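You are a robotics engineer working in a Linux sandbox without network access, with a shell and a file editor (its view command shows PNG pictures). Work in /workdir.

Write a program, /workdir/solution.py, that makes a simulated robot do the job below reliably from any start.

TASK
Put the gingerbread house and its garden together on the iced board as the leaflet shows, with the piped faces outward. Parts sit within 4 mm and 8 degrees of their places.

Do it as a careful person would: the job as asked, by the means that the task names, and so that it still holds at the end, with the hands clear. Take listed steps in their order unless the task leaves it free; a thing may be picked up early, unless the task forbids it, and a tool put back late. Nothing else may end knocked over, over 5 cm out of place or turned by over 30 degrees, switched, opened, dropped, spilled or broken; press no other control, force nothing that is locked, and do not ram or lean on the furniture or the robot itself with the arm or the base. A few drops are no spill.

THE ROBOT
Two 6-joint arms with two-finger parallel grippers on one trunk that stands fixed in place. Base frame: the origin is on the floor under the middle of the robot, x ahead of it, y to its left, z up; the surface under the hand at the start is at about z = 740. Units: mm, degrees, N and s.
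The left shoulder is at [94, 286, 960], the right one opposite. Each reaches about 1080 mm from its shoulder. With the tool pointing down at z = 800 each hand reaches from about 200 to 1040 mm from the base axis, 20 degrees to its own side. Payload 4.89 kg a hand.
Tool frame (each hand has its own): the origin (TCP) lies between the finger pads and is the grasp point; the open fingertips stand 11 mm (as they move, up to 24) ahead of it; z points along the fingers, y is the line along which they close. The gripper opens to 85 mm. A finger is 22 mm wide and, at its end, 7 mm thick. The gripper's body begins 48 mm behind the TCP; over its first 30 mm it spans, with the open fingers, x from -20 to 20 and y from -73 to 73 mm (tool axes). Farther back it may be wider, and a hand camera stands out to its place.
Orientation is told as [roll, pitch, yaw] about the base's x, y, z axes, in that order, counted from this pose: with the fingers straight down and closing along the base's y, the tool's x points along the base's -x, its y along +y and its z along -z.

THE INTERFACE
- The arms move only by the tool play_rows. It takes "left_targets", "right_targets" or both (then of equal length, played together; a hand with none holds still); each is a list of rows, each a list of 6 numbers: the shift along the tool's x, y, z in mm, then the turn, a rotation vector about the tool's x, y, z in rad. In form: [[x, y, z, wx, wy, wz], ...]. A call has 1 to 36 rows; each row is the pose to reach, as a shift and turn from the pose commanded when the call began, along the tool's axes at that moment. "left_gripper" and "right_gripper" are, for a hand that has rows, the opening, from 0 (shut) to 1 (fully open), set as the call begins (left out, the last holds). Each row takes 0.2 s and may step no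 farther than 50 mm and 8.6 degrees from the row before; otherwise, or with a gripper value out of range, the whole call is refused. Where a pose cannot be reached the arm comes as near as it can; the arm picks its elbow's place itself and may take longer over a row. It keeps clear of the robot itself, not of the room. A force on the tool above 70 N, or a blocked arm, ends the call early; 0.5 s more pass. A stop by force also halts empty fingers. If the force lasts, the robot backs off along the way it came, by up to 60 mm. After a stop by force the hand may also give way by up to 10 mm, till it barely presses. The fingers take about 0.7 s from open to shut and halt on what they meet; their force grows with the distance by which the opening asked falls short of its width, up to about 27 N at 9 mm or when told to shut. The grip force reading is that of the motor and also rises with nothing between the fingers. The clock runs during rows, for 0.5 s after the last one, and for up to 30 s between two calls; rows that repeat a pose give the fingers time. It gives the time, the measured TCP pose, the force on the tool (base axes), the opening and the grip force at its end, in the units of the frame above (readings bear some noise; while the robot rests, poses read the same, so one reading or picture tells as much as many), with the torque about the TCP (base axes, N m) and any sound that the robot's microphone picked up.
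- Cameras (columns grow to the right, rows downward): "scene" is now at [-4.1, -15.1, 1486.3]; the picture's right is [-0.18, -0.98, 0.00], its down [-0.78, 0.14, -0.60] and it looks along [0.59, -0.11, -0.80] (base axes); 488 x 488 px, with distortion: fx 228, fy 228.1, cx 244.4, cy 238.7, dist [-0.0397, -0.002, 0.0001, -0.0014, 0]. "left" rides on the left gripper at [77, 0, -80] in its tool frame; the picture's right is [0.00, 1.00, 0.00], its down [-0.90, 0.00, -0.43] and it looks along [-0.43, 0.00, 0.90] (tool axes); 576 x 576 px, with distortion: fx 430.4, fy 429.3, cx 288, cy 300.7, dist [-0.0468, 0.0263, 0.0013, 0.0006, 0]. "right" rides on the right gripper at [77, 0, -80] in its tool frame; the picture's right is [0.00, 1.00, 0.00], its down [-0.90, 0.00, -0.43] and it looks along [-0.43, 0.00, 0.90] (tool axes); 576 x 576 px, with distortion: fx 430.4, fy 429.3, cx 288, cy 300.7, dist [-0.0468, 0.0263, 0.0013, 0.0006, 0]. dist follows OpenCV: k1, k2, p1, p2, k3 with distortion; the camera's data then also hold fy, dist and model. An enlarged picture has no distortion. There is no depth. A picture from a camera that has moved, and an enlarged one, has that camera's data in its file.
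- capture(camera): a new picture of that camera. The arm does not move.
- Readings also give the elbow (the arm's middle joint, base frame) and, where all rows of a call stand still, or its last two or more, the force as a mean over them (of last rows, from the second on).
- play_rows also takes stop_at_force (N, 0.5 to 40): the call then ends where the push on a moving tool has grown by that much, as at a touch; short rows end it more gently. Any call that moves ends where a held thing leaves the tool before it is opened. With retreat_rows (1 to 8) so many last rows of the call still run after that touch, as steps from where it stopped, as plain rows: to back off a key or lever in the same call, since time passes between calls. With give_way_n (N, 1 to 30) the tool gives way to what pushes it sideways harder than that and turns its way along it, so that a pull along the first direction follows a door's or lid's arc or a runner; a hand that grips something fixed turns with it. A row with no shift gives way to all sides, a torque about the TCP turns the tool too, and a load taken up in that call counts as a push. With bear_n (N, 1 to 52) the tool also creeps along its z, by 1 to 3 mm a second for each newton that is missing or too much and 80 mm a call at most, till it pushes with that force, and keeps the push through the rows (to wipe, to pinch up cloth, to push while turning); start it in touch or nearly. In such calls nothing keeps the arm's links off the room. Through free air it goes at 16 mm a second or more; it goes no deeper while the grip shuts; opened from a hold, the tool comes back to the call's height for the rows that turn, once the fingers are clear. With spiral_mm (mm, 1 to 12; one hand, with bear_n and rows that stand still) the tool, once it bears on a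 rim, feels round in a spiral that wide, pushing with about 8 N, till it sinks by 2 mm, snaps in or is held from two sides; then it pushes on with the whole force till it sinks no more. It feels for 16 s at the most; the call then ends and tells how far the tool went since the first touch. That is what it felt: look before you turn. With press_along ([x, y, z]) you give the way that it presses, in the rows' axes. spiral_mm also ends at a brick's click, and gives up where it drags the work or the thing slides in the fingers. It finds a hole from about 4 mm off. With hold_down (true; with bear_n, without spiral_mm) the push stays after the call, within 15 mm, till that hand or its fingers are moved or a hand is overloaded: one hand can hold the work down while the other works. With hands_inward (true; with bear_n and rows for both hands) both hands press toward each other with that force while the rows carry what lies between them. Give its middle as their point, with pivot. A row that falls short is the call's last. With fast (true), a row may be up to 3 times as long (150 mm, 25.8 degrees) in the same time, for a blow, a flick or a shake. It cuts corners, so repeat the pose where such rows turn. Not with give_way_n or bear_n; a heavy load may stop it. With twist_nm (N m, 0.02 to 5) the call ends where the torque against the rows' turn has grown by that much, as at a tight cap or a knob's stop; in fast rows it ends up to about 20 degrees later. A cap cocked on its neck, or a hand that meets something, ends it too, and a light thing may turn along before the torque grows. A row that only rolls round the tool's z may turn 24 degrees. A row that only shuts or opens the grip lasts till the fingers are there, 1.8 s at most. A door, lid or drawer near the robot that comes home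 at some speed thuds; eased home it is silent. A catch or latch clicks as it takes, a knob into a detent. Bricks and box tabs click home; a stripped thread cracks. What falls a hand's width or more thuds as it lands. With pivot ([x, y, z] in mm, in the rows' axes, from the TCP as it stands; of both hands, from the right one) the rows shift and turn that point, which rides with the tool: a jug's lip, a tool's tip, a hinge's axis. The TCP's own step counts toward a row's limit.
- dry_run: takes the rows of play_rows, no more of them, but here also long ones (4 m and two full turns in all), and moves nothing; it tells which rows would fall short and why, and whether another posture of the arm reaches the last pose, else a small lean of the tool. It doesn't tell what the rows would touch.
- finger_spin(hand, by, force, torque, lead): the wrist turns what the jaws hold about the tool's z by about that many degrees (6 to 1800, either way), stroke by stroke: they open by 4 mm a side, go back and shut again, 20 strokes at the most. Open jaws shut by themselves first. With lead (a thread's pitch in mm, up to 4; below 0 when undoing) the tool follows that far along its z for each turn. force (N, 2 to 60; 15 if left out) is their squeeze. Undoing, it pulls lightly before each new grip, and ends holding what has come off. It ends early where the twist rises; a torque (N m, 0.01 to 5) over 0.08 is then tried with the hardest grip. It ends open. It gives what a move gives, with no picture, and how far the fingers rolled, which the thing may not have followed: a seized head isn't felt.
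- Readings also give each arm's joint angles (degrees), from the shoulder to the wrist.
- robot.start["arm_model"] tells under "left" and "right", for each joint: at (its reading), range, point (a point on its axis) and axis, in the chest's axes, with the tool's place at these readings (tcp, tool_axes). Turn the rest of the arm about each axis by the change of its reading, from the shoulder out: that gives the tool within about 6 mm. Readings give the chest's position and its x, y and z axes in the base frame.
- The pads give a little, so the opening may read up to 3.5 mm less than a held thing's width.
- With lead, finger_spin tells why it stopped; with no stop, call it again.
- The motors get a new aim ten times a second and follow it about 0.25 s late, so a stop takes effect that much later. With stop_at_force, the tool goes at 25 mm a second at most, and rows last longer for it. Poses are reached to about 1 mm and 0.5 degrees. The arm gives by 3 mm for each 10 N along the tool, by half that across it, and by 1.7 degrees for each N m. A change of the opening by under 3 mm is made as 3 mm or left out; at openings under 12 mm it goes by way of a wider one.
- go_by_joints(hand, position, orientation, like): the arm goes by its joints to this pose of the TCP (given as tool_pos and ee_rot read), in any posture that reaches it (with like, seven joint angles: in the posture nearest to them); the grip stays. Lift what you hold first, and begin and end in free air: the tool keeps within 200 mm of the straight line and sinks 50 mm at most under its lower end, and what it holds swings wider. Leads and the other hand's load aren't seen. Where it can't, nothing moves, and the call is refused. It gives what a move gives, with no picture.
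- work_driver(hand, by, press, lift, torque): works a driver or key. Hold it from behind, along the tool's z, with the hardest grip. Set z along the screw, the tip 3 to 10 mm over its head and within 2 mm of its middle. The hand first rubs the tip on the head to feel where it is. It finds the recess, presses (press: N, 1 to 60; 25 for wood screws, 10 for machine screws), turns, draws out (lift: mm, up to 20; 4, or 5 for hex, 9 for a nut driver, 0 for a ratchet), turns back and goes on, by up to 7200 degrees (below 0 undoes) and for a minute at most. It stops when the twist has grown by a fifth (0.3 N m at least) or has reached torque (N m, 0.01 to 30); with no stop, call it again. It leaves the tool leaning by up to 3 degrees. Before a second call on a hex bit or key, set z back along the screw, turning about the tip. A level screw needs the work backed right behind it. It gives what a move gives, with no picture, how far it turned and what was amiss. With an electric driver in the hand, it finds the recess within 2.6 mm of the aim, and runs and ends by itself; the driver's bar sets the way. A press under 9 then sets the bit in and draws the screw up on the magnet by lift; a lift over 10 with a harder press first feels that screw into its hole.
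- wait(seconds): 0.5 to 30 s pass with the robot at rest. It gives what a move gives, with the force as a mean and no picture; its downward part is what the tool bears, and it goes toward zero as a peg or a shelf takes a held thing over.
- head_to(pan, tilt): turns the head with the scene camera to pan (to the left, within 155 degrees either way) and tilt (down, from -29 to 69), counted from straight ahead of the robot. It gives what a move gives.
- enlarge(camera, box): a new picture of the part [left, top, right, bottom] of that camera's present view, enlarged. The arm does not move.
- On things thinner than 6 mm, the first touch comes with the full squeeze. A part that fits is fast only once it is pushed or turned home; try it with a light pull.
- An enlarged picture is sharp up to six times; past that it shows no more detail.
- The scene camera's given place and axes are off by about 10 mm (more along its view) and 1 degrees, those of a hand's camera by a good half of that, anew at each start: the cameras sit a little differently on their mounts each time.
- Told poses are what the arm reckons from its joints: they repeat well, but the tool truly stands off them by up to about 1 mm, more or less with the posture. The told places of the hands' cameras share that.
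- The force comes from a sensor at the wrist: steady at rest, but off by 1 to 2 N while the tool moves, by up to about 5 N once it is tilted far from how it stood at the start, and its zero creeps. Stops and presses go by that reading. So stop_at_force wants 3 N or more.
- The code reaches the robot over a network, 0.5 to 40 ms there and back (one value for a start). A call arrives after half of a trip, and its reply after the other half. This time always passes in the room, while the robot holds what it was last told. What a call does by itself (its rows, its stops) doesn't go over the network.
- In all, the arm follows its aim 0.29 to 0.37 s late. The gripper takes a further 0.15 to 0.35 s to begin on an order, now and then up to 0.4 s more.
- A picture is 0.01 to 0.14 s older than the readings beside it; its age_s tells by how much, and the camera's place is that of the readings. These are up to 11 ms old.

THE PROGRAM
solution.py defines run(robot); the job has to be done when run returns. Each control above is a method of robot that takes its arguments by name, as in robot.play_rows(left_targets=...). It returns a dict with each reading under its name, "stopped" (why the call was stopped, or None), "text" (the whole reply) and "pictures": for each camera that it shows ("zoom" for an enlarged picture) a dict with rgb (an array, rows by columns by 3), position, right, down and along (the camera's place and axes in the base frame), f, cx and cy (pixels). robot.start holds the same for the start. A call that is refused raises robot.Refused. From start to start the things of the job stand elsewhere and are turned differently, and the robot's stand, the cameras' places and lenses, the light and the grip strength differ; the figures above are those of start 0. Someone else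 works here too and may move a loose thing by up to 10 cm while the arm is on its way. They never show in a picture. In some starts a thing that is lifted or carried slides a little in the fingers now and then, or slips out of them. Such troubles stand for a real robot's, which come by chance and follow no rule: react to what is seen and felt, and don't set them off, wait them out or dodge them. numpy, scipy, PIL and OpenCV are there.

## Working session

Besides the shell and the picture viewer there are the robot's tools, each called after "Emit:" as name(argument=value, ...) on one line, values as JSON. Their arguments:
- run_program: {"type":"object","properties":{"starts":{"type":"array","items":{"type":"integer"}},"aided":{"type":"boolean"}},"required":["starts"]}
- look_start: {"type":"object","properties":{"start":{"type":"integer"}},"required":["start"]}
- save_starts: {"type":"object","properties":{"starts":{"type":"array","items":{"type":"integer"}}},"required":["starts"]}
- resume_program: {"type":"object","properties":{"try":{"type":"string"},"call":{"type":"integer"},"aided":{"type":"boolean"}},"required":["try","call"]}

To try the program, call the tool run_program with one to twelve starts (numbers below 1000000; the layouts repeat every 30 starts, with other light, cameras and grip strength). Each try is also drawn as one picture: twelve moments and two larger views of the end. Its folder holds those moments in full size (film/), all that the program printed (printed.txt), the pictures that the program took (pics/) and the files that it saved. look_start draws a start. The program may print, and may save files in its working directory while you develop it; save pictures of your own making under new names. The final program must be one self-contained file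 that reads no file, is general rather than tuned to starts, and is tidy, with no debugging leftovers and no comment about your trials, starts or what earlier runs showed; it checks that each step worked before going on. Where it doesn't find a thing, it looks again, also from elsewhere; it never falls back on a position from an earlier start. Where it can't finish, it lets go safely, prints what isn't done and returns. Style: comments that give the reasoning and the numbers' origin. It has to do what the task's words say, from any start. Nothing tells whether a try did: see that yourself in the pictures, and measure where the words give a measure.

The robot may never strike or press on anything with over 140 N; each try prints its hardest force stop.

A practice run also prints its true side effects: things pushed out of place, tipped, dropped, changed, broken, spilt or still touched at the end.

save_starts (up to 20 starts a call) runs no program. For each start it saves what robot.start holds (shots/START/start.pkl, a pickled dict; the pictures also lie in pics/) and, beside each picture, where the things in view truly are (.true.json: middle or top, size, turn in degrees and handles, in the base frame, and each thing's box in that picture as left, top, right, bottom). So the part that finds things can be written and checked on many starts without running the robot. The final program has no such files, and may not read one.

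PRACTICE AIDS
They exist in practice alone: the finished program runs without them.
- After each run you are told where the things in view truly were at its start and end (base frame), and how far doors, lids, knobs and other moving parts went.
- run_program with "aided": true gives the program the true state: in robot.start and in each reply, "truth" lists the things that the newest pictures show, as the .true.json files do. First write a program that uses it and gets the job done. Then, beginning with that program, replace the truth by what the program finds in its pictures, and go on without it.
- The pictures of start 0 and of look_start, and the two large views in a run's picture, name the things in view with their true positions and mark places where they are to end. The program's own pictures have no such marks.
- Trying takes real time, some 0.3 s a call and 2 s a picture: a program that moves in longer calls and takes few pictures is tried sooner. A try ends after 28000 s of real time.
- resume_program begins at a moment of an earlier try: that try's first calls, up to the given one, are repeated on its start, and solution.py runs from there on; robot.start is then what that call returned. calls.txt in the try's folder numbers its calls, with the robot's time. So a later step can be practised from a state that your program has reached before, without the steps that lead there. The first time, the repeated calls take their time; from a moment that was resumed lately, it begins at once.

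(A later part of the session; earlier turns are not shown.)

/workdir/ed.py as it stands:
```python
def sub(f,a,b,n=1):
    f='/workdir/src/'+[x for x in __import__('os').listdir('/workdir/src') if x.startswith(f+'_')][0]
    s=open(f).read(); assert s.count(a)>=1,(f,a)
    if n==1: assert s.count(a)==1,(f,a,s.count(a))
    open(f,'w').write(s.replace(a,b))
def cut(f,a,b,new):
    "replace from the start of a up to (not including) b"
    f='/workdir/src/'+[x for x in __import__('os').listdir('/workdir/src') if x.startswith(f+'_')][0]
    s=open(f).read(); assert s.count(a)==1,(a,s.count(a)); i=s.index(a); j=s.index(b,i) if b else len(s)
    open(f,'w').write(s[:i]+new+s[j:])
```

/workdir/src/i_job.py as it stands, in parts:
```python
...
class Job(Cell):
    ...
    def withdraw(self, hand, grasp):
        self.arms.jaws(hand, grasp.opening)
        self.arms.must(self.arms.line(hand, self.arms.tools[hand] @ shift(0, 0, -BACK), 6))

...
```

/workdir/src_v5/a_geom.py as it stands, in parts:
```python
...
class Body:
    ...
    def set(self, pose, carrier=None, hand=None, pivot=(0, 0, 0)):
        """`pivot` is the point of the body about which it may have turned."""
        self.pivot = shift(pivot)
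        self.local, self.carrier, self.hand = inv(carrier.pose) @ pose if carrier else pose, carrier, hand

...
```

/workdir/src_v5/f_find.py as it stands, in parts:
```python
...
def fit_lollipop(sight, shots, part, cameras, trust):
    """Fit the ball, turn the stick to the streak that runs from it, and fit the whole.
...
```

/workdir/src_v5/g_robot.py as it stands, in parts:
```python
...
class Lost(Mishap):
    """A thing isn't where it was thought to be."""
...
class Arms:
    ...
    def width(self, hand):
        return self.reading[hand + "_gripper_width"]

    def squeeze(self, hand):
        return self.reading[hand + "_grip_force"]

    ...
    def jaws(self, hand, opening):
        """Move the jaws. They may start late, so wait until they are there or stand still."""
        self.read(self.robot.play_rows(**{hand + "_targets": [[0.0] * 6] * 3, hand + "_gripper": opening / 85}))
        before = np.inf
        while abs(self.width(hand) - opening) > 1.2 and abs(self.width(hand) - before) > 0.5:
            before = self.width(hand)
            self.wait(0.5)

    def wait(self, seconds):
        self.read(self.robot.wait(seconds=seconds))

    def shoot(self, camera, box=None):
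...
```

```bash
cd /workdir && cat src/h_cell.py
```

```text
# ----------------------------------------------------------- moving and looking
# One hand works while the other waits high at its own side and lends its camera. That second view matters:
# a hand's own camera sees the biscuit that it holds edge-on.

SIDE = {"left": 1, "right": -1}
OTHER = {"left": "right", "right": "left"}
AMID = np.array([750, 0, TABLE])  # the middle of what the hands reach
AHEAD = 25.6  # a hand's camera looks this much farther ahead than its fingers point
# Spreads for Sight.fit.
STANDING = (3, 3, 0.5, 0, 0, 1)         # a rack or the board, near where it was last seen
SLOTTED = (2.5, 1, 0.4, 3, 0.4, 1)      # a biscuit, in the play of its slot
RESTING = {"candy": (3, 2, 2, 0, 2, 2), "roof": (2, 1, 1, 2, 1, 1)}
ASKANCE = (0.7, 0.7, 0.7, 0.12, 0.12, 0.12)  # a far camera, whose arm's errors show at that distance


def camera_at(place, azimuth, tilt):
    """The tool pose that puts its camera at a place, looking some degrees off straight down toward an azimuth."""
    return shift(place) @ turn(Z, azimuth) @ turn(Y, AHEAD - tilt) @ frame(DOWN) @ shift(-CAMERA[:3, 3])


class Cell:
    """The robot and the kit as far as it is known, with the ways of moving among it and of seeing it."""

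    def __init__(self, robot):
        self.arms = Arms(robot)
        self.board, self.racks = make_board(), [make_house_rack(), make_garden_rack()]
        self.kit = [self.board, *self.racks, make_leaflet()]
        self.parts = make_parts(*self.racks)
        self.sight = Sight(self.kit + self.parts)
        self.level = TABLE

    def obstacles(self, without=None):
        return [body for body in self.sight.bodies if body.pose is not None and not body.hand and body is not without]

    def load(self, hand):
        return next((part for part in self.parts if part.hand == hand), None)

    def limbs(self, hand, tool):
        """A gripper and its arm at a pose, as obstacles."""
        return [Body("gripper", gripper(round(self.arms.width(hand))).solids, pose=tool), arm_at(hand, tool)]

    def route(self, hand, goal):
        points, load = skin(gripper(round(self.arms.width(hand))))[::2], self.load(hand)
        if load:
            points = np.r_[points, apply(load.pose, skin(load))]
        bodies = self.obstacles() + self.limbs(OTHER[hand], self.arms.tools[OTHER[hand]])
        return plan_route(hand, self.arms.tools[hand], goal, points, bodies)

    def travel(self, hand, goal):
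        """Take a hand, with what it holds, up, across and down to a pose."""
        poses = self.route(hand, goal)
        if poses is None:
            raise Mishap(f"the {hand} hand has no clear way")
        self.arms.must(self.arms.play(hand, poses))

    def watch(self, hand, point):
        """Take a hand to its lookout, out of the other's way, with a point well within its picture."""
        place = np.array([450, 500 * SIDE[hand], 1330])
        ray = point - place
        now = self.arms.tools[hand] @ CAMERA
        if np.linalg.norm(now[:3, 3] - place) > 20 or unit(ray) @ now[:3, 2] < np.cos(np.radians(13)):
            tilt = np.degrees(np.arccos(-unit(ray)[2]))
            self.travel(hand, camera_at(place, np.clip(bearing(ray), -110, 110), min(tilt + 5, 60)))
        if self.arms.width(hand) < 80 and not self.load(hand):  # shut fingers would stand in the picture's middle
            self.arms.jaws(hand, 85)

    def close_up(self, camera, point, radius):
        """An enlarged picture of what lies within a radius of a point; six times is the most that is sharp."""
        lens = self.arms.lenses[camera]
        told = self.arms.tools[camera] @ self.arms.cameras[camera] if camera in HANDS else lens.told
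        seen = apply(inv(told @ self.sight.mounts[camera]), point)
        half = np.clip(radius * lens.f / seen[2], lens.size[0] / 12, lens.size[0] / 2 - 1)
        middle = lens.pixels(seen).clip(half, lens.size - half)
        return self.arms.shoot(camera, np.r_[middle - half, middle + half].round().tolist())

    def look(self, hand, point, radius=110):
        """Pictures of a place from the working hand, from the other hand and from the head."""
        return [self.arms.shoot(hand), self.close_up(OTHER[hand], point, radius), self.close_up("scene", point, radius)]

    def stand_under(self, pose):
        """The board or the rack that lies under a pose, if any."""
        return next((body for body in self.kit[:3]
                     if np.all(np.abs(apply(inv(body.pose), pose[:3, 3])[:2]) < body.half[:2])), None)

    def fit(self, shots, part, stands, spread, reaches=(16, 9, 4, 2)):
        """Fit a part and some stands, with what they carry; all but the first picture may be slightly askance.

        Returns the shares of the outlines that match.
        """
        cameras = {shot.camera: ASKANCE for shot in shots[1:]}
        free = {**{stand: STANDING for stand in stands}, **cameras}
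        bodies = [body for body in self.sight.bodies if body is not part and (body in free or body.carrier in free)]
        for stand in stands:  # each posture's own error in height mustn't add up
            stand.local[2, 3] = self.level
        mounts = dict(self.sight.mounts)
        if part.kind == "lollipop":
            shares = self.sight.fit(shots, bodies, free, reaches)
            # A ball that stands free can only have its stick in the hole beneath it.
            shares[part] = fit_lollipop(self.sight, shots, part, cameras, 5 if part.hand or lolls(part, part.pose) else 30)
        else:
            shares = self.sight.fit(shots, [part, *bodies], {part: spread, **free}, reaches)
        self.sight.mounts = mounts
        return shares

    def tour(self, hand, poses, point):
        """Pictures from those of some poses to which there is a way, while the other hand watches a point."""
        self.watch(OTHER[hand], point)
        shots = []
        for pose in poses:
            way = self.route(hand, pose)
            if way is not None:
                self.arms.must(self.arms.play(hand, way))
                shots.append(self.arms.shoot(hand))
        return shots

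    def overviews(self):
        """Batches of pictures of the table from high above; each batch is from other places than the last."""
        batches = [[(560, 90, 0, 22), (600, 330, 0, 32), (450, 500, -50, 42)],
                   [(520, 450, 40, 32), (600, 200, -35, 10), (450, 500, -75, 25)],
                   [(640, 0, 20, 25), (500, 300, 90, 15), (450, 500, -20, 30)]]
        for batch in batches:
            poses = {hand: [camera_at((x, y * SIDE[hand], 1340), azimuth * SIDE[hand], tilt)
                            for x, y, azimuth, tilt in batch] for hand in HANDS}
            yield [shot for hand in HANDS for shot in self.tour(hand, poses[hand], AMID)]

    def outlooks(self, hand, point, distance, bodies, room):
        """Poses with room round hand and arm, from which the hand's camera shows a point at a distance."""
        poses = [camera_at((0, 0, 0), azimuth, tilt)
                 for azimuth in range(-150, 151, 25) for tilt in (-10, 5, 20, 35, 50, 62)]
        poses = np.array([shift(point - apply(pose @ CAMERA, (0, -0.1 * distance, distance))) @ pose for pose in poses])
        return [pose for pose in poses[strain(hand, poses) < 1]
                if clearance(apply(pose, skin(gripper(85))), 0, bodies, room) >= room
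                and arm_clearance(hand, joints_for(hand, pose[None]), bodies, room) >= room]

    def views(self, hand, point, distance, count):
        """Some outlooks on a point, with the wrist turned as differently as can be."""
        poses, chosen = self.outlooks(hand, point, distance, self.obstacles(), 40), [frame(DOWN)]
        while poses and len(chosen) <= count:
            chosen.append(max(poses, key=lambda pose: min(gap(pose, other)[1] for other in chosen)))
        return sorted(chosen[1:], key=lambda pose: joints_for(hand, pose)[5])

    def circle(self, point):
        """Pictures of a place from near by, from three sides."""
        hands = [hand for hand in HANDS if not self.load(hand)]
        hand = min(hands, key=lambda hand: np.linalg.norm(point - shoulder_of(hand)))
        return self.tour(hand, self.views(hand, point, 280, 3), point)

    def peer(self, part, tool):
        """Bring the idle hand round from its lookout, if it can then see a part that is held at a pose much better."""
        idle, pose = OTHER[part.hand], tool @ part.pose
        bodies = self.obstacles() + self.limbs(part.hand, tool)
        points, middle = apply(pose, part.edges[::7, 0]), apply(pose, part.middle)
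        own = unit(apply(tool, CAMERA[:3, 3]) - middle)

        def worth(outlook):
            """The share of the part in view, less where the view repeats the hand's own or takes a biscuit edge-on."""
            eye = apply(outlook, CAMERA[:3, 3])
            view, rays = unit(eye - middle), unit(points - eye)
            hit = np.min([body.cast(apply(inv(body.pose), eye), rays @ body.pose[:3, :3])[0] for body in bodies], 0)
            facing = 1 if part.kind in ("lollipop", "candy") else 0.3 + abs(view @ pose[:3, 1])
            return np.mean(hit > np.linalg.norm(points - eye, axis=1) - 1) * np.linalg.norm(cross(view, own)) * facing

        least = 2 * worth(self.arms.tools[idle])
        for outlook in sorted(self.outlooks(idle, middle, 400, bodies, 70), key=worth, reverse=True) if least < 0.8 else ():
            poses = self.route(idle, outlook) if worth(outlook) > least else None
            if poses is not None:
                self.arms.must(self.arms.play(idle, poses))
                return

    def survey(self):
        """Find the kit, and measure the hand cameras' mounts on it."""
        for hand in HANDS:  # nothing is known yet, so the hands first rise clear of the table
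            self.arms.must(self.arms.line(hand, shift(0, 0, max(1200 - self.arms.tools[hand][2, 3], 0))
                                          @ self.arms.tools[hand], 35))
        far = []
        for batch in self.overviews():
            far += batch
            if all([body.pose is not None or find_stand(self.sight, far, body) for body in self.kit]):
                break
        else:
            raise Mishap("the board, a rack or the leaflet is nowhere to be seen")
        near = []
        for hand in HANDS[::-1]:
            rack = min(self.racks, key=lambda body: np.linalg.norm(body.pose[:3, 3] - shoulder_of(hand)))
            for body, count in ((rack, 3), (self.board, 2)):
                near += self.tour(hand, self.views(hand, body.pose[:3, 3] + Z * 30, 330, count), self.board.pose[:3, 3])
        free = {**{body: (5, 5, 0.3, 0, 0, 1) for body in self.kit}, **{hand: self.sight.doubts[hand] for hand in HANDS}}
        self.watch(HANDS[0], self.board.pose[:3, 3])
        self.sight.fit(far + near, self.obstacles(), free, (14, 8, 4, 2))
        for radius in (900, 400):  # the head's camera is first aimed roughly, on a wide picture
            head = [self.close_up("scene", self.board.pose[:3, 3], radius)]
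            self.sight.fit(head, self.obstacles(), {"scene": self.sight.doubts["scene"]}, (14, 9, 6, 4, 2))
        self.sight.doubts = {}
        self.level = np.mean([body.pose[2, 3] for body in self.kit[:3]])
        for part in self.parts:
            if part.pose is None and not self.find(part, far + near):
                self.search(part, self.board.pose[:3, 3])

    def search(self, part, point):
        """Look the table over again for stands that have been moved, and for a part that was lost near a point."""
        shots = []
        for i, batch in enumerate(self.overviews()):
            shots += batch
            for body in self.kit:
                pose, seen = body.pose, [other for other in self.obstacles(part) if body in (other, other.carrier)]
                shares = self.sight.fit(shots, seen, {body: (3, 3, 0, 0, 0, 1)})
                if np.mean(list(shares.values())) < 0.55 and not find_stand(self.sight, shots, body):
                    body.set(pose)
            if part.hand or self.find(part, shots):
                return
            shots += self.circle(self.kit[i].pose[:3, 3] if i else np.r_[point[:2], TABLE + FLOOR])
            if self.find(part, shots):
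                return
        raise Lost(f"the {part.name} is nowhere to be seen")

    def surroundings(self):
        """The cells of the plane within 200 mm of the board or a rack. What stands farther off is not the kit's."""
        points = PLANE.reshape(-1, 3) + Z * TABLE
        far = np.min([body.distance(apply(inv(body.pose), points)) for body in self.kit[:3]], 0)
        return far.reshape(PLANE.shape[:2]) < 200

    def find_lollipop(self, part, shots):
        for place in likely_balls(self.sight, shots, part.materials[0], self.surroundings()):
            part.set(shift(place))
            if fit_lollipop(self.sight, shots, part, {}, 0) > 0.55:
                near = self.circle(part.pose[:3, 3])  # from afar, other round things look much the same
                if near and fit_lollipop(self.sight, near, part, {}, 0) > 0.6:
                    return True
        part.set(None)
        return False

    def find(self, part, shots):
        if part.kind == "lollipop":
            return self.find_lollipop(part, shots)
        # The outline doesn't tell which way the piped face looks, but a part that fell back can't have turned round.
        rests = [rest[0].pose for rest in spare_rests(part, self.racks, self.obstacles(part), [])]
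        poses = [pose for pose in (*rests, self.board.pose @ part.place) if pose[:, 1] @ part.pose[:, 1] > 0]
        poses.sort(key=lambda pose: gap(pose, part.pose)[0])
        found = find_among(self.sight, shots, part, [part.pose, *poses[:3]])
        part.set(part.pose, self.stand_under(part.pose))
        return found
```

```bash
cd /workdir && cat src/i_job.py hooks.py dev.py ed.py sh.sh tt.py
```

```text
# --------------------------------------------------------------------- the job

TOUCH = 4.5  # N; above the force reading's error, and below what makes a biscuit slide in a light grip


class Job(Cell):
    """Takes the parts to their places, and mends what goes wrong on the way."""

    def __init__(self, robot):
        super().__init__(robot)
        self.shunned, self.done = [], []

    def measure(self, shots, part):
        """Refine the pose of a part at rest and of the stands near it; tells whether it was seen there."""
        stands = [body for body in self.kit[:3] if body.distance(apply(inv(body.pose), part.pose[None, :3, 3]))[0] < 90]
        return self.fit(shots, part, stands, RESTING.get(part.kind, SLOTTED))[part] > 0.5

    def holds(self, hand, grasp):
        """Empty jaws rest without force at the opening asked; on a part, the pads give by up to 3.5 mm."""
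        return self.arms.squeeze(hand) > 0.35 and grasp.width - 3.6 < self.arms.width(hand) < grasp.width + 1.5

    def grip(self, part, hand, grasp):
        """Grip no harder than is needed, by asking a little less than the width that the jaws have felt.

        From a millimetre under its width on, the jaws may press with 20 N. A biscuit stands that, a lollipop doesn't.
        """
        less, enough, tries = (0.85, 0.9, 8) if part.kind == "lollipop" else (2.5, 4.5, 2)
        self.arms.jaws(hand, grasp.width - less)
        for _ in range(tries):
            if self.arms.squeeze(hand) < enough:
                felt = self.arms.width(hand)
                self.arms.jaws(hand, grasp.width + 4)  # they can't make a change of under 3 mm
                self.arms.jaws(hand, felt - less)
        return self.holds(hand, grasp)

    def withdraw(self, hand, grasp):
        self.arms.jaws(hand, grasp.opening)
        self.arms.must(self.arms.line(hand, self.arms.tools[hand] @ shift(0, 0, -BACK), 6))

    def take(self, part, move):
        """Go to a part, look at it once more, grip it and lift it free."""
        hand, grasp, arms = move.hand, move.grasp, self.arms
        part.set(move.take.pose, part.carrier)
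        arms.jaws(hand, grasp.opening)
        self.travel(hand, part.pose @ grasp.tool @ shift(0, 0, -BACK))
        if not self.measure(self.look(hand, apply(part.pose, part.middle)), part):
            raise Lost(f"the {part.name} isn't where it was")
        if part.astray(part.pose, move.take.pose) > 2:
            raise Mishap(f"the {part.name} lies differently")
        # On a lollipop, only the ball's place matters to the fingers.
        tool = frame((move.take.pose if part.kind == "lollipop" else part.pose)[:3, :3], part.pose[:3, 3]) @ grasp.tool
        arms.must(arms.line(hand, tool @ shift(0, 0, -40)))
        if arms.line(hand, tool, 5, stop_at_force=TOUCH):
            if gap(arms.tools[hand], tool)[0] > 2.5:
                arms.line(hand, tool @ shift(0, 0, -BACK), 6)
                raise Lost(f"the fingers met something on their way to the {part.name}")
            tool = arms.tools[hand] @ shift(0, 0, -1.5)  # it was only the ground under the part
        arms.settle(hand, tool)
        if not self.grip(part, hand, grasp):
            self.withdraw(hand, grasp)
            raise Lost(f"the fingers didn't get the {part.name}")
        if grasp.width == 7:
            part.thin(arms.width(hand))
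        held = inv(arms.tools[hand]) @ part.pose
        pivot = np.zeros(3) if part.kind == "lollipop" else apply(inv(held), (0, 0, 12)) * (1, 0, 1)
        part.set(shift(0, -apply(held, pivot)[1], 0) @ held, hand=hand, pivot=pivot)  # the jaws centre it
        part.grasp, tool = grasp, arms.tools[hand]
        arms.must(arms.play(hand, polyline([tool, *(shift(v) @ tool for v in move.take.way)], 8)))
        if part.kind == "lollipop" and not lolls(part, move.put.pose):  # its stick is harder to see over the board
            self.sight_in(part, None, apply(arms.tools[hand] @ part.pose, part.middle))

    def sight_in(self, part, stand, point):
        """Look at a held part and at the stand that it is to go on, and refine the poses of both."""
        if not self.holds(part.hand, part.grasp):
            raise Lost(f"the {part.name} has slipped out")
        shots = self.look(part.hand, point, 60 + part.radius * 0.7)
        start, stands = part.local, [stand] if stand else []
        across = np.abs(start[1, :3])  # between the pads it can only slide along them, and turn about this axis
        snug = (*2 - 1.3 * across, *0.6 + across)
        shares = self.fit(shots, part, stands, snug)
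        if shares[part] < 0.9 and part.kind != "lollipop":  # perhaps it has slid a long way
            near, part.local = part.local, start
            self.sight.fit(shots, [part], {part: (*12 - 11.5 * across, *0.5 + 4 * across)}, (60, 40, 25, 16, 9))
            others = self.fit(shots, part, stands, snug)
            if others[part] > shares[part] + 0.08:
                shares = others
            else:
                part.local = near
        if shares.pop(part) < 0.35 or max(shares.values(), default=1) < 0.5:
            raise Lost(f"the {part.name} or its seat isn't where it should be")

    def lay(self, part, move, seat):
        """Lay a held lollipop on its side. It settles by itself, so only the fingers have to be in the right place."""
        tool = seat.pose @ part.grasp.tool
        self.travel(move.hand, shift(move.put.way[-1]) @ tool)
        self.arms.line(move.hand, tool, 2.5, stop_at_force=TOUCH)
        part.set(seat.pose, seat.carrier)
        self.withdraw(move.hand, part.grasp)

    def put(self, part, move, seat):
        """Carry a held part to a seat, set it in by sight and touch, and let it go."""
        hand, arms, way = move.hand, self.arms, move.put.way
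        stand, lollipop = seat.carrier, part.kind == "lollipop"
        short = Z * (9 if lollipop else 0)  # a stick is checked 5 mm into its hole, while most of it can be seen

        def tool(offset=np.zeros(3)):
            return shift(offset) @ seat.pose @ inv(part.pose)

        def look():
            self.sight_in(part, stand, apply(seat.pose, part.middle) + way[0] / 2)

        def seated():
            foot = Z * part.corners[:, 2].min()
            off = apply(arms.tools[hand] @ part.pose, foot) - apply(seat.pose, foot) - short
            return off[2] < 2.5 and np.linalg.norm(off[:2]) < 5

        def mind_room():
            distance, angle = gap(part.hold().tool, move.grasp.tool)
            now = move.put._replace(pose=seat.pose)
            if (distance > 4 or angle > 5) and np.isinf(crowding(hand, part.hold(), now, self.obstacles())):
                raise Mishap(f"the {part.name} has slid in the fingers")

        def approach(offsets):
            mind_room()
            if len(offsets) > 1:
                arms.must(arms.play(hand, polyline([arms.tools[hand], *map(tool, offsets)], 8)))
            arms.settle(hand, tool(offsets[-1]))

        def back_out(offsets):
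            now = arms.tools[hand]
            ends = [shift(*v[:2], max(tool(v)[2, 3] - now[2, 3], 0)) @ now for v in offsets]
            arms.play(hand, polyline([now, *ends], 8))

        mind_room()
        self.travel(hand, tool(way[-1]))
        self.peer(part, tool(way[0]))
        look()
        try:
            approach(way[::-1])
            for attempt in range(5):
                # Feeling round would turn a lollipop in the fingers, so it is tried a little to each side instead.
                aside = heading(90 * attempt) * (1.4 if lollipop and attempt else 0)
                look()
                approach([way[0] + aside])
                if arms.line(hand, tool(short + aside), 2.5, stop_at_force=3 if lollipop else TOUCH):
                    if attempt and not lollipop and not seated():
                        arms.feel_in(hand)
                look()  # so lightly held, it may have given way unfelt
                if seated():
                    break
                back_out(way[:1])
            else:
                raise Mishap(f"the {part.name} doesn't go into its seat")
        except Mishap:
            back_out(way)
            raise
        if lollipop:
            arms.line(hand, shift(0, 0, tool()[2, 3] - arms.tools[hand][2, 3]) @ arms.tools[hand], 2.5, stop_at_force=TOUCH)
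        part.set(self.board.pose @ part.place if move.last else seat.pose, stand)  # once let go, it sinks home
        self.withdraw(hand, part.grasp)

    def astray(self, part):
        place = self.board.pose @ part.place
        if part.hand:
            return np.inf
        if part.kind == "lollipop":  # it leans in the play of its hole, and nowhere else could its ball stand so high
            return np.linalg.norm((part.pose - place)[:3, 3] / (8, 8, 3))
        return part.astray(part.pose, place)

    def check(self, part, move):
        """Measure a part that has been let go, and from further sides if there is any doubt."""
        point, start = apply(part.pose, part.middle), part.local
        shots = self.look(move.hand, point)
        if self.measure(shots, part) and (not move.last or self.astray(part) < 0.75):
            return
        shots = self.tour(move.hand, self.views(move.hand, point, 260, 3), point) + shots
        part.local = start
        if not self.measure(shots, part):
            raise Lost(f"the {part.name} isn't where it was let go")

    def plan(self, part, others, at_first=None):
        spares = spare_rests(part, self.racks, others + (at_first or []), open_spots(self.kit))
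        return plan_moves(part, final_seats(part, self.board.pose @ part.place), spares, others, self.shunned, at_first)

    def make(self, part, move):
        """Make a move. After a mishap, find out how things stand, so that the next move can be planned from there."""
        hand, at, lost = move.hand, move.take.pose, False
        seat = Body("seat", part.solids)  # it follows its stand whenever that is measured anew
        seat.set(move.put.pose, self.stand_under(move.put.pose))
        try:
            if not part.hand:
                self.watch(OTHER[hand], at[:3, 3])
                self.take(part, move)
            at = seat.pose
            self.watch(OTHER[hand], at[:3, 3])
            (self.lay if lolls(part, at) else self.put)(part, move, seat)
            self.check(part, move)
        except Mishap as mishap:
            print(f"Trying again, as {mishap}.")
            self.shunned.append((hand, at @ move.grasp.tool))
            lost = isinstance(mishap, Lost)
        self.watch(OTHER[hand], at[:3, 3])
        if part.hand:
            self.arms.wait(1.5)  # till the jaws have closed on nothing, if the part is gone
            if not self.holds(hand, part.grasp):
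                part.set(self.arms.tools[hand] @ part.pose)
                self.withdraw(hand, part.grasp)
                lost = True
        if lost:
            self.search(part, self.arms.tools[hand][:3, 3])

    def clear_lollipops(self):
        """Move a lollipop to a spare rest beforehand, if the house will stand in the way of taking it."""
        for i, part in enumerate(self.parts):
            built = [Body(other.name, other.solids, pose=self.board.pose @ other.place) for other in self.parts[:i]]
            built += self.kit + self.parts[i + 1:]
            for _ in range(4 if part.kind == "lollipop" else 0):
                late = np.inf if part.hand else self.plan(part, built)[0]
                early, moves = self.plan(part, built, self.obstacles(part)) if late > 25 else (np.inf, [])
                if early + 3 >= late:
                    break
                self.make(part, moves[0])
            if part.hand:
                raise Mishap(f"there is no rest for the {part.name}")

    def build(self):
        for part in self.parts:
            allowed = 0.8  # a part that is only just within the limits is set in anew, but only once
            for _ in range(10):
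                moves = self.plan(part, self.obstacles(part))[1]
                if not moves:
                    break
                self.make(part, moves[0])
                if self.astray(part) < allowed:
                    break
                allowed = 1 if self.astray(part) < 2 else allowed
            if self.astray(part) > 2:  # if it is only a little off, the next parts can still follow
                raise Mishap(f"the {part.name} can't be brought to its place")
            if self.astray(part) < 1:
                self.done.append(part)

    def leave(self):
        """Set down what is still held, and take both hands up and away."""
        for hand in HANDS:
            part = self.load(hand)
            if part:
                above = shift(open_spots(self.kit)[0] + Z * 200) @ frame(self.arms.tools[hand][:3, :3])
                self.travel(hand, above)
                self.arms.line(hand, shift(0, 0, -190) @ above, 5, stop_at_force=TOUCH)
                part.set(self.arms.tools[hand] @ part.pose)
                self.withdraw(hand, part.grasp)
            self.watch(hand, AMID)


def run(robot):
    job = Job(robot)
    for steps in ((job.survey, job.clear_lollipops, job.build), (job.leave,)):
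        try:
            for step in steps:
                step()
        except (Mishap, robot.Refused) as trouble:
            print(f"Stopped, as {trouble}.")
    missing = [part.name for part in job.parts if part not in job.done]
    print("Not in place: " + ", ".join(missing) + "." if missing else "The house and its garden are together.")


# ---- dev hooks
import pickle, time, traceback, os
np.set_printoptions(suppress=True, precision=2, linewidth=170)
_LOG = open('log.txt', 'w'); _N = [0]; _ROBOT = [None]; _JOB = [None]; _SHOTS = {}; _TRUTH = [None]
def log(*a):
    print(*a, file=_LOG, flush=True)
def _deg(p): return to_step(p) * [1, 1, 1, 57.3, 57.3, 57.3]
def _state(S): return dict(mounts=dict(S.mounts), bodies={b.name: (b.local, b.carrier.name if b.carrier else None, b.hand) for b in S.bodies})
_shoot = Arms.shoot
def shoot(self, camera, box=None):
    s = _shoot(self, camera, box); s.n = len(_SHOTS); _SHOTS[s.n] = 1
    pickle.dump(dict(camera=camera, told=s.told, f=s.f, centre=s.centre, rgb=s.rgb.clip(0, 255).round().astype('u1'), tools=s.tools, w={h: self.width(h) for h in HANDS}, truth=_TRUTH[0]), open('s%03d.pkl' % s.n, 'wb'))
    return s
Arms.shoot = shoot
_fit = Sight.fit
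def fit(self, shots, bodies, free, reaches=(10, 6, 3, 2)):
    if not _JOB[0] or self is not _JOB[0].sight or self.doubts and len(bodies) < 9: return _fit(self, shots, bodies, free, reaches)
    a = _state(self); r = _fit(self, shots, bodies, free, reaches); b = _state(self); _N[0] += 1
    pickle.dump(dict(before=a, after=b, shots=[s.n for s in shots], bodies=[x.name for x in bodies], free={getattr(k, 'name', k): v for k, v in free.items()}, reaches=reaches), open('f%03d.pkl' % _N[0], 'wb'))
    log('   fit', _N[0], [s.n for s in shots][:3], *['%s %s %.2f;' % (k.name, _deg(inv(a['bodies'][k.name][0]) @ k.local).round(1), r.get(k, -1)) for k in free if not isinstance(k, str)], 'max %.2f' % max([v for k, v in r.items() if not k.hand] or [0]))
    return r
Sight.fit = fit
_read = Arms.read
_CALL = [0]
def read(self, reply):
    r = _read(self, reply)
    if r: log('   STOP call', _CALL[0], r[:130], reply['left_ft_force'], reply['right_ft_force'])
    if reply.get('sound'): log('   SOUND', reply['sound'])
    return r
Arms.read = read
_jaws = Arms.jaws
def jaws(self, hand, opening):
    _jaws(self, hand, opening)
    if opening < 8 or 19.9 < opening < 23: log('   jaws %.1f -> %.1f, %.1f N' % (opening, self.width(hand), self.reading[hand + '_grip_force']))
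Arms.jaws = jaws
class _Count:
    def __init__(s, r): s.r = r; s.start = r.start; s.Refused = r.Refused
    def __getattr__(s, k):
        def f(**kw):
            _CALL[0] += 1; r = getattr(s.r, k)(**kw); _TRUTH[0] = r.get('truth'); return r
        return f
def _wrap(cls, name, after=None):
    f = getattr(cls, name)
    def g(self, *a, **k):
        t = time.time(); log(name, 'call', _CALL[0], *[x.name if isinstance(x, Body) else (x.hand, 'last' if x.last else 'spare', 'tilt %d/%d' % tuple(np.degrees(np.arccos(-(s.pose @ x.grasp.tool)[2, 2].clip(-1, 1))) for s in (x.take, x.put))) if isinstance(x, Move) else x if isinstance(x, str) else '' for x in a])
        r = f(self, *a, **k)
        if after: after(self, r, *a)
        if time.time() - t > (10 if name == 'plan' else 80): log('  ', name, 'took %.0fs' % (time.time() - t))
        return r
    setattr(cls, name, g)
def _placed(job, r, part, move):
    if move.last: log('   => off', _deg(inv(job.board.pose @ part.place) @ part.pose).round(1), '%.2f' % job.astray(part))
def _surveyed(job, r):
    log('   mounts', *[_deg(job.sight.mounts[h]) for h in HANDS]); log('  ', *['%s %s %.1f;' % (b.name, b.pose[:3, 3].round(1), bearing(b.pose[:3, 0])) for b in job.kit + job.parts[-2:] if b.pose is not None])
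_wrap(Job, 'take', lambda j, r, p, m: log('   width %.1f force %.1f' % (j.arms.width(m.hand), j.arms.reading[m.hand + '_grip_force'])))
_wrap(Job, 'put'); _wrap(Job, 'lay'); _wrap(Job, 'peer', lambda j, r, p, t: log('   idle at', j.arms.tools[OTHER[p.hand]][:3, 3].round())); _wrap(Job, 'check', _placed); _wrap(Job, 'search', lambda j, r, *a: _surveyed(j, r)); _wrap(Job, 'plan', lambda j, r, *a: log('   cost %.1f moves %d' % (r[0], len(r[1])))); _wrap(Job, 'survey', _surveyed); _wrap(Arms, 'feel_in', lambda a, r, h: log('   ', str(a.reading['stopped'])[:200]))
_init = Job.__init__
def init(self, robot):
    _init(self, robot); _JOB[0] = self
Job.__init__ = init
_minit = Mishap.__init__
def minit(self, *a):
    log('MISHAP call', _CALL[0], *a); Exception.__init__(self, *a)
Mishap.__init__ = minit
_run = run
def run(robot):
    t = time.time()
    try: _run(_Count(robot))
    except Exception: log(traceback.format_exc()[-900:]); print(traceback.format_exc()[-190:])
    log('real %.0fs' % (time.time() - t))
import glob,pickle,os,sys,json,time
for _f in sorted(glob.glob('/workdir/src/*.py')): exec(compile(open(_f).read(),_f,'exec'))
from mont import mont
np.set_printoptions(suppress=True,precision=2,linewidth=170)
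def draw(sight,shot,bodies=None,scale=2,reach=2,gam=.8,box=None):
    box=np.array(box if box is not None else [0,0,*shot.size])
    im=cv2.resize((255*(shot.rgb.clip(0,255)/255)**gam).astype('u1')[box[1]:box[3],box[0]:box[2]],None,fx=scale,fy=scale,interpolation=cv2.INTER_CUBIC)
    for b in sight.bodies if bodies is None else bodies:
        if b.pose is None or not len(b.edges): continue
        o=sight.outline(shot,b);p=o[0];t,f=sight.match(shot,b,o,reach);px=shot.pixels(apply(sight.seen_from(shot,b),p))
        for a,ok in zip(px,f):
            c=tuple(int(v) for v in ((a-box[:2]+.5)*scale-.5)*16);cv2.circle(im,c,12,(0,255,255) if ok else (255,0,255),-1,cv2.LINE_AA,4)
    return im
def unpack(d):
    s=Shot.__new__(Shot);s.camera=d['camera'];s.told=d['told'];s.f=d['f'];s.centre=d['centre'];s.rgb=d['rgb'].astype('f4');s.size=np.array(s.rgb.shape[1::-1]);s.tools=d['tools']
    w=d['w'] if isinstance(d['w'],dict) else dict(left=85,right=85);s.limbs=[b for h in HANDS for b in (gripper(min(round(w[h]),85),h),arm_at(h,s.tools[h]))]
    return s
def survey(s):
    return [unpack(d) for d in pickle.load(open(sorted(glob.glob(f'/workdir/runs/*_start{s}/survey.pkl'))[-1],'rb'))]
def truth(s):
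    T={}
    for c in('scene','left','right'):
        for t in json.load(open(f'/workdir/shots/{s%30}/pics/000_{c}.true.json'))['things']: T[t['name'],tuple(t['centre'])]=t
    return list(T.values())
def world(s):
    T=truth(s);P=lambda t:shift(*t['centre'][:2],740)@turn(Z,t['yaw'])
    K=board,A,B,leaf=[make_board(),make_house_rack(),make_garden_rack(),make_leaflet()];PARTS=make_parts(A,B)
    board.set(P([t for t in T if t['name'][:4]=='iced'][0]))
    l=[t for t in T if t['name']=='leaflet'];leaf.set(P(l[0] if l else dict(centre=[980,-53],yaw=-141)))
    A.set(P([t for t in T if t['name']=='door gable'][0])@shift(0,-30,0))
    a,b=[[t for t in T if t['name'].startswith(k)][0] for k in('tall','short')]
    B.set(P(dict(centre=(np.array(a['centre'])+b['centre'])/2,yaw=a['yaw'])))
    for p in PARTS[-2:]:
        t=[t for t in T if t['name']==p.name]
        if t: t=t[0];p.truth=t;p.set(shift(t['centre'])@turn(Z,t['yaw']-90)@turn(Y,t['tilt'])@shift(0,0,30-11.5))
    return K,PARTS
SV=[2,10,22,26,6,19,28,24,27,9]

def rundir(r): return sorted(glob.glob('/workdir/runs/*'+str(r)))[-1]
def getshot(r,n): return unpack(pickle.load(open(rundir(r)+'/s%03d.pkl'%n,'rb')))
def getfit(r,n,when='after'):
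    f=pickle.load(open(rundir(r)+'/f%03d.pkl'%n,'rb'))
    K=[make_board(),make_house_rack(),make_garden_rack(),make_leaflet()];S=Sight(K+make_parts(*K[1:3]));B={b.name:b for b in S.bodies}
    S.mounts=dict(f[when]['mounts']);S.doubts={}
    for k,(l,c,h) in f[when]['bodies'].items(): B[k].local,B[k].carrier,B[k].hand=l,B.get(c),h
    return S,B,[getshot(r,i) for i in f['shots']],f
def deg(p): return to_step(p)*[1,1,1,57.3,57.3,57.3]
def sub(f,a,b,n=1):
    f='/workdir/src/'+[x for x in __import__('os').listdir('/workdir/src') if x.startswith(f+'_')][0]
    s=open(f).read(); assert s.count(a)>=1,(f,a)
    if n==1: assert s.count(a)==1,(f,a,s.count(a))
    open(f,'w').write(s.replace(a,b))
def cut(f,a,b,new):
    "replace from the start of a up to (not including) b"
    f='/workdir/src/'+[x for x in __import__('os').listdir('/workdir/src') if x.startswith(f+'_')][0]
    s=open(f).read(); assert s.count(a)==1,(a,s.count(a)); i=s.index(a); j=s.index(b,i) if b else len(s)
    open(f,'w').write(s[:i]+new+s[j:])
#!/bin/bash
# sh.sh RUN FROMPATTERN : compact log
awk -v p="$2" '$0~p{f=1} f' runs/*$1/log.txt | sed 's/the force on the tool changed by as much as was asked.*/touch/; s/; the commanded.*//; s/stopped in //; s/ lollipop//g; s/  */ /g; s/\[ /[/g; s/-0\. /0 /g; s/\. / /g; s/\.\]/]/g' | grep -v -E "^ mounts|^peer|^ idle|^ width|fit [0-9]+ \[[0-9, ]*\] max|fit [0-9]+ \[[0-9, ]*\] (house rack|garden rack|leaflet|board)" | sed -E 's/^ fit ([0-9]+) \[([0-9]+)[^]]*\]/ f\1 s\2/; s/ max [0-9.]+//; s/^ board.*(red \[)/ \1/' | cut -c1-${3:-150}
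# tt.py runs: true final offsets (board frame) from the last truths logged in an aided run
from dev import *
NAME={'right wall':'gingerbread wall','left wall':'gingerbread wall','right roof':'gingerbread roof','left roof':'gingerbread roof','tall tree':'tall tree biscuit','short tree':'short tree biscuit','fence':'gingerbread fence'}
P=make_parts(None,None)
for r in sys.argv[1:]:
    fs=sorted(glob.glob(rundir(r)+'/s[0-9]*.pkl'))[-24:];T=[]
    for f in fs: T=(pickle.load(open(f,'rb'))['truth'] or [])+T
    b=[t for t in T if t['name'][:4]=='iced'][0]
    S,B,_,_=getfit(r,len(glob.glob(rundir(r)+'/f[0-9]*.pkl')));yaw=bearing(B['board'].pose[:3,0])
    bp=shift(*b['centre'][:2],740)@turn(Z,yaw);out=[]
    for p in P:
        mid=apply(p.place,p.middle);c=[apply(inv(bp),t['centre'])-mid for t in T if t['name']==NAME.get(p.name,p.name)]
        c=[v for v in c if np.linalg.norm(v)<25]
        out.append('%3.0f%3.0f%3.0f'%tuple(c[0]) if c else '    -    ')
    print('%4s'%r.split('start')[1],*out,sep='|')
```

```bash
cd /workdir && cp -r src src_v6 && for s in 30 40 44 50; do echo "== $s"; grep -n -E "jaws 2|width 2|MISHAP" runs/041_start$s/log.txt | head -40; done
```

```text
== 30
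212:   jaws 22.1 -> 22.3, 0.6 N
213:   jaws 21.4 -> 22.3, 1.7 N
216:   width 22.3 force 1.6
235:   jaws 22.1 -> 22.3, 1.0 N
238:   width 22.3 force 0.8
246:MISHAP call 535 the yellow lollipop has slipped out
269:   jaws 22.1 -> 22.8, 0.0 N
270:   jaws 21.9 -> 22.3, 1.6 N
273:   width 22.3 force 1.0
279:MISHAP call 616 the yellow lollipop has slipped out
== 40
204:   jaws 22.1 -> 22.3, 1.0 N
207:   width 22.3 force 0.9
215:MISHAP call 483 the red lollipop has slipped out
230:MISHAP call 511 the red lollipop has slipped out
243:MISHAP call 533 the red lollipop has slipped out
258:MISHAP call 560 the red lollipop has slipped out
273:   jaws 22.1 -> 22.3, 0.6 N
274:   jaws 21.4 -> 22.0, 1.7 N
277:   width 22.0 force 1.5
296:   jaws 22.1 -> 22.3, 1.0 N
299:   width 22.3 force 1.3
== 44
215:   jaws 22.1 -> 22.4, 0.0 N
216:   jaws 21.5 -> 21.9, 1.6 N
217:   width 21.9 force 1.4
227:   jaws 22.1 -> 21.9, 1.2 N
230:   width 21.9 force 1.1
234:MISHAP call 485 the red lollipop has slipped out
261:   jaws 22.1 -> 22.4, 1.1 N
264:   width 22.4 force 0.8
283:   jaws 22.1 -> 22.4, 1.2 N
286:   width 22.4 force 1.6
== 50
210:   jaws 22.1 -> 22.5, 0.3 N
211:   jaws 21.6 -> 22.5, 1.8 N
212:   width 22.5 force 1.4
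222:   jaws 22.1 -> 22.5, 1.0 N
223:MISHAP call 496 the red lollipop has slipped out
236:MISHAP call 514 the red lollipop has slipped out
274:MISHAP call 584 the red lollipop is nowhere to be seen
```

```bash
cd /workdir && cat runs/03[3-9]*/log.txt runs/04*/log.txt | grep -E "^   jaws [0-9]\." | awk '{print $2, $4, $5}' | sed 's/,//' | sort -n | awk '{k=$1; n[k]++; if ($3>15) d[k]++; if (!(k in mn) || $2<mn[k]) mn[k]=$2; if ($3>mx[k]) mx[k]=$3} END {for (k in n) print k, n[k], d[k]+0, mn[k], mx[k]}' | sort -n; cat t.py
```

```text
3.4 9 3 4.9 32.7
4.3 4 3 5.5 22.7
4.4 112 47 4.3 35.1
4.5 111 58 4.3 38.5
7.4 11 4 9.6 22.8
7.5 12 4 9.5 25.9
from dev import *
for d in sorted(glob.glob('runs/033*')+glob.glob('runs/041*')):
    T=[t for i in range(16) for t in (pickle.load(open(d+'/s%03d.pkl'%i,'rb'))['truth'] or []) if t['name'][:4]=='iced'][0]
    out=[]
    for fn in sorted(glob.glob(d+'/f[0-9]*.pkl')):
        f=pickle.load(open(fn,'rb'))
        if 'board' in f['free']:
            p=f['after']['bodies']['board'][0];out.append(((p[:3,3]-T['centre'])@p[:3,:3])[:2])
    out=np.array(out);e=np.linalg.norm(out,axis=1)
    print(d[5:],out[0].round(1),'med',np.median(out,0).round(1),''.join(str(min(int(v),9)) for v in e))
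```

```bash
cd /workdir && export OMP_NUM_THREADS=1 OPENBLAS_NUM_THREADS=1 && python3 - <<'E'
from ed import *
cut('i','    def holds(self, hand, grasp):','    def withdraw','''    def feels(self, hand, grasp):
        """Empty jaws rest without force at the opening asked; on a part, the pads give by up to 3.5 mm."""
        return self.arms.squeeze(hand) > 0.35 and grasp.width - 3.6 < self.arms.width(hand) < grasp.width + 1.5

    def holds(self, part):
        """Whether a part is still in the hand. The light grip on a lollipop is lost in the noise, so that is looked at."""
        if part.kind == "lollipop":
            return fit_lollipop(self.sight, [self.arms.shoot(part.hand)], part, {}, 5) > 0.4
        self.arms.wait(1.5)  # till the jaws have closed on nothing, if the part is gone
        return self.feels(part.hand, part.grasp)

    def grip(self, part, hand, grasp):
        """Grip no harder than is needed, by asking only a little less than the part's width.

        The jaws may drive all the way to what is asked. A biscuit stands 2 mm of that, a lollipop less.
        """
        first, less, enough = (1.5, 0.85, 0.9) if part.kind == "lollipop" else (2.0, 1.6, 3.0)
        self.arms.jaws(hand, grasp.width - first)
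        for _ in range(3):
            if self.arms.squeeze(hand) < enough:
                felt = self.arms.width(hand)
                self.arms.jaws(hand, grasp.width + 4)  # they can't make a change of under 3 mm
                self.arms.jaws(hand, felt - less)
        return self.feels(hand, grasp)

''')
sub('i','''        if not self.holds(part.hand, part.grasp):
            raise Lost(f"the {part.name} has slipped out")''','''        if part.kind != "lollipop" and not self.feels(part.hand, part.grasp):
            raise Lost(f"the {part.name} has slipped out")''')
sub('i','''        if part.hand:
            self.arms.wait(1.5)  # till the jaws have closed on nothing, if the part is gone
            if not self.holds(hand, part.grasp):
                part.set(self.arms.tools[hand] @ part.pose)
                self.withdraw(hand, part.grasp)
                lost = True
''','''        if part.hand and not self.holds(part):
            part.set(self.arms.tools[hand] @ part.pose)
            self.withdraw(hand, part.grasp)
            lost = True
''')
E
python3 t.py; ./sh.sh 041_start43 "survey" 200 | head -40; cat vf.py
```

```text
033_start1 [-1.2  0. ] med [-0.7 -1. ] 11111003231011111111111111
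033_start11 [ 0.2 -0.3] med [-0.6 -0.7] 0111111112111111111221100000002000000001000001111110000
033_start12 [0.2 0.8] med [0.  0.2] 000000000000000000001111100000001101111111101111
033_start16 [-0.3 -0.3] med [-0.7 -0.7] 01145421111111100101211000000010001111100011011110000
033_start17 [-0.3  0.5] med [-0.5 -0.4] 00000000010000010000011011110000101001101100000010
033_start19 [ 0.  -0.5] med [ 0.2 -0.3] 000000000000000100001011000011111000010000000100000000
033_start2 [-1.7 -0.3] med [-1.1  0.1] 1111100000010110022223432222133333311001121000000101
033_start21 [-0.1  0.1] med [-0.  -0.1] 00000000000000000000000000000010000111100100000000010
033_start3 [1.8 0. ] med [ 1.1 -0.2] 111111121111211111101222110011111000000001000011000
033_start4 [-0.3  0.5] med [-0.5  0.4] 01100000100001110111000111210001111000000011000000100010001
033_start5 [ 1.1 -0.2] med [0.5 0.5] 1000000000000112000110000000210112222221111111112333
033_start9 [ 0.4 -0.7] med [-0.4 -0.3] 0000110011111111100010012111100110000000000010000000111100001111
041_start30 [-0.7  0.5] med [-1.   0.1] 0111100000000101111222211111111110000000000000111111111110110100111111111
041_start36 [-0.3  0.3] med [-1.   0.5] 0111110000101100000111100000001111111222111000002222222
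041_start37 [-0.  -1.6] med [-0.8 -1.3] 111111111111111122221111000000001122221122222222222222
041_start38 [-0.1 -0.2] med [-1.2 -0.1] 00011101111111100011022110000000000003211111111111111111101111121111111
041_start40 [-0.8  0.6] med [-1.   0.3] 0111100000111101001100000000122222200000002222222000111100212202111111111
041_start43 [-0.3  0.7] med [-0.8  0.5] 059999139999011000000110000000001011000000000000011111111111100001111
041_start44 [-1.3 -0.5] med [-1.3 -1.2] 1222211100000001111111111221111122212221112111111110001222211222222221121
041_start45 [1.2 0. ] med [0.9 0. ] 100001111101101101110011110000000011111111111000000001110000000110
041_start48 [ 0.3 -0.9] med [ 0. -1.] 0110112221222111122211111100001111111000000000001111110000011110000
041_start50 [-2.1 -1.7] med [-1.9 -1.2] 2222211212222222211222223222222322222222222222111111333333333322
041_start52 [-0.2 -0.5] med [ 0.1 -0.6] 00010000000000001000000000001111000000000000000000000000110001
041_start55 [-0.1 -0.3] med [0.3 0.3] 000001110000000001111111110011111110010000000000
survey call 0
 f4 s0 red [-0.2 0.1 0.2 0.1 -0.1 0 ] 0.92;
 f5 s18 red [0 0 0.1 0.5 0.4 0 ] 0.99;
 f6 s0 yellow [0.1 0 0.2 -1.2 1.2 0 ] 0.93;
 f7 s21 yellow [0.1 0 0.2 -0.4 1 0 ] 0.94;
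 red [984.4 -145 749.9] 22.0; yellow [801.2 193.8 750.3] 16.9;
 survey took 245s
plan call 66 red 
 cost inf moves 0
plan call 66 red 
 cost 19.0 moves 2
take call 68 red ('right', 'spare', 'tilt 29/29')
 f9 s24 red [0 0.1 0 1.2 0.4 0 ] 0.83;
 jaws 22.1 -> 22.0, 0.0 N
 jaws 21.1 -> 21.6, 1.4 N
lay call 84 red ('right', 'spare', 'tilt 29/29') seat
check call 89 red ('right', 'spare', 'tilt 29/29')
 f11 s27 red [0 0.3 -0.2 -0.5 -1 0 ] 0.92;
plan call 92 red 
 cost 3.8 moves 1
plan call 92 yellow 
 cost 9.8 moves 1
plan call 92 right wall 
 cost 1.5 moves 1
take call 93 right wall ('right', 'last', 'tilt 15/15')
 f12 s30 right wall [-0.2 0.5 -0.1 0.4 -0.1 -0.1] 0.89; house rack [-0.1 0.5 -0.3 0 0 0.1] 0.84;
 jaws 4.5 -> 6.4, 22.8 N
put call 107 right wall ('right', 'last', 'tilt 15/15') seat
 f13 s33 right wall [-0.7 0.2 2.5 -0.4 0 0.2] 0.95; board [-4.3 -2.6 -0.5 0 0 0.8] 0.54;
 f14 s36 right wall [0.5 0.2 -1.4 0.3 -0.1 0.1] 0.93; board [-2.7 1.1 -0.1 0 0 -0.6] 0.50;
 STOP call 122 row 5 (right hand): touch
 f15 s39 right wall [0.2 0 -0.3 0.1 0 0 ] 0.94; board [-1.4 0.5 -0.2 0 0 -0.3] 0.48;
MISHAP call 125 the right wall or its seat isn't where it should be
search call 127 right wall 
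 red [629.4 34.5 750.6] -139.9; yellow [801.2 193.8 750.3] 16.9;
plan call 140 right wall 
 cost 6.0 moves 1
put call 141 right wall ('right', 'last', 'tilt 15/15') seat
 f26 s48 right wall [0.6 -0.1 -5.9 -0.1 0.4 -0.1] 0.92; board [0.2 -0.6 0.3 0 0 -0.1] 0.89;
 f27 s51 right wall [0.1 0 -0.9 0 0.1 0.1] 0.98; board [-0.4 0.1 0.1 0 0 0 ] 0.91;
# vf.py RUN size fit[:when[:partname]] ... -> pics/a.png
from dev import *
ims=[];lab=[];size=int(sys.argv[2])
for a in sys.argv[3:]:
    a=a.split(':');S,B,sh,f=getfit(sys.argv[1],int(a[0]),'before' if len(a)>1 and a[1]=='b' else 'after')
    for k in sh[:3]:
        box=None
        if len(a)>2:
            b=[B[n] for n in B if a[2] in n][0];p=apply(S.seen_from(k,b),b.corners);px=k.pixels(p);c=(px.min(0)+px.max(0))/2;r=min(max(px.max(0)-px.min(0))*.5+50,288);c=c.clip(r,576-r);box=np.r_[c-r,c+r].astype(int)
        ims.append(draw(S,k,None,size/(576 if box is None else box[2]-box[0]),box=box));lab.append(a[0]+k.camera)
mont(ims,min(len(ims),max(2,1600//size)),'pics/a.png',size,lab)
```

```bash
cd /workdir && export OMP_NUM_THREADS=1 OPENBLAS_NUM_THREADS=1 && python3 vf.py 041_start43 520 13:b 13:a
```

```text
(no output)
```

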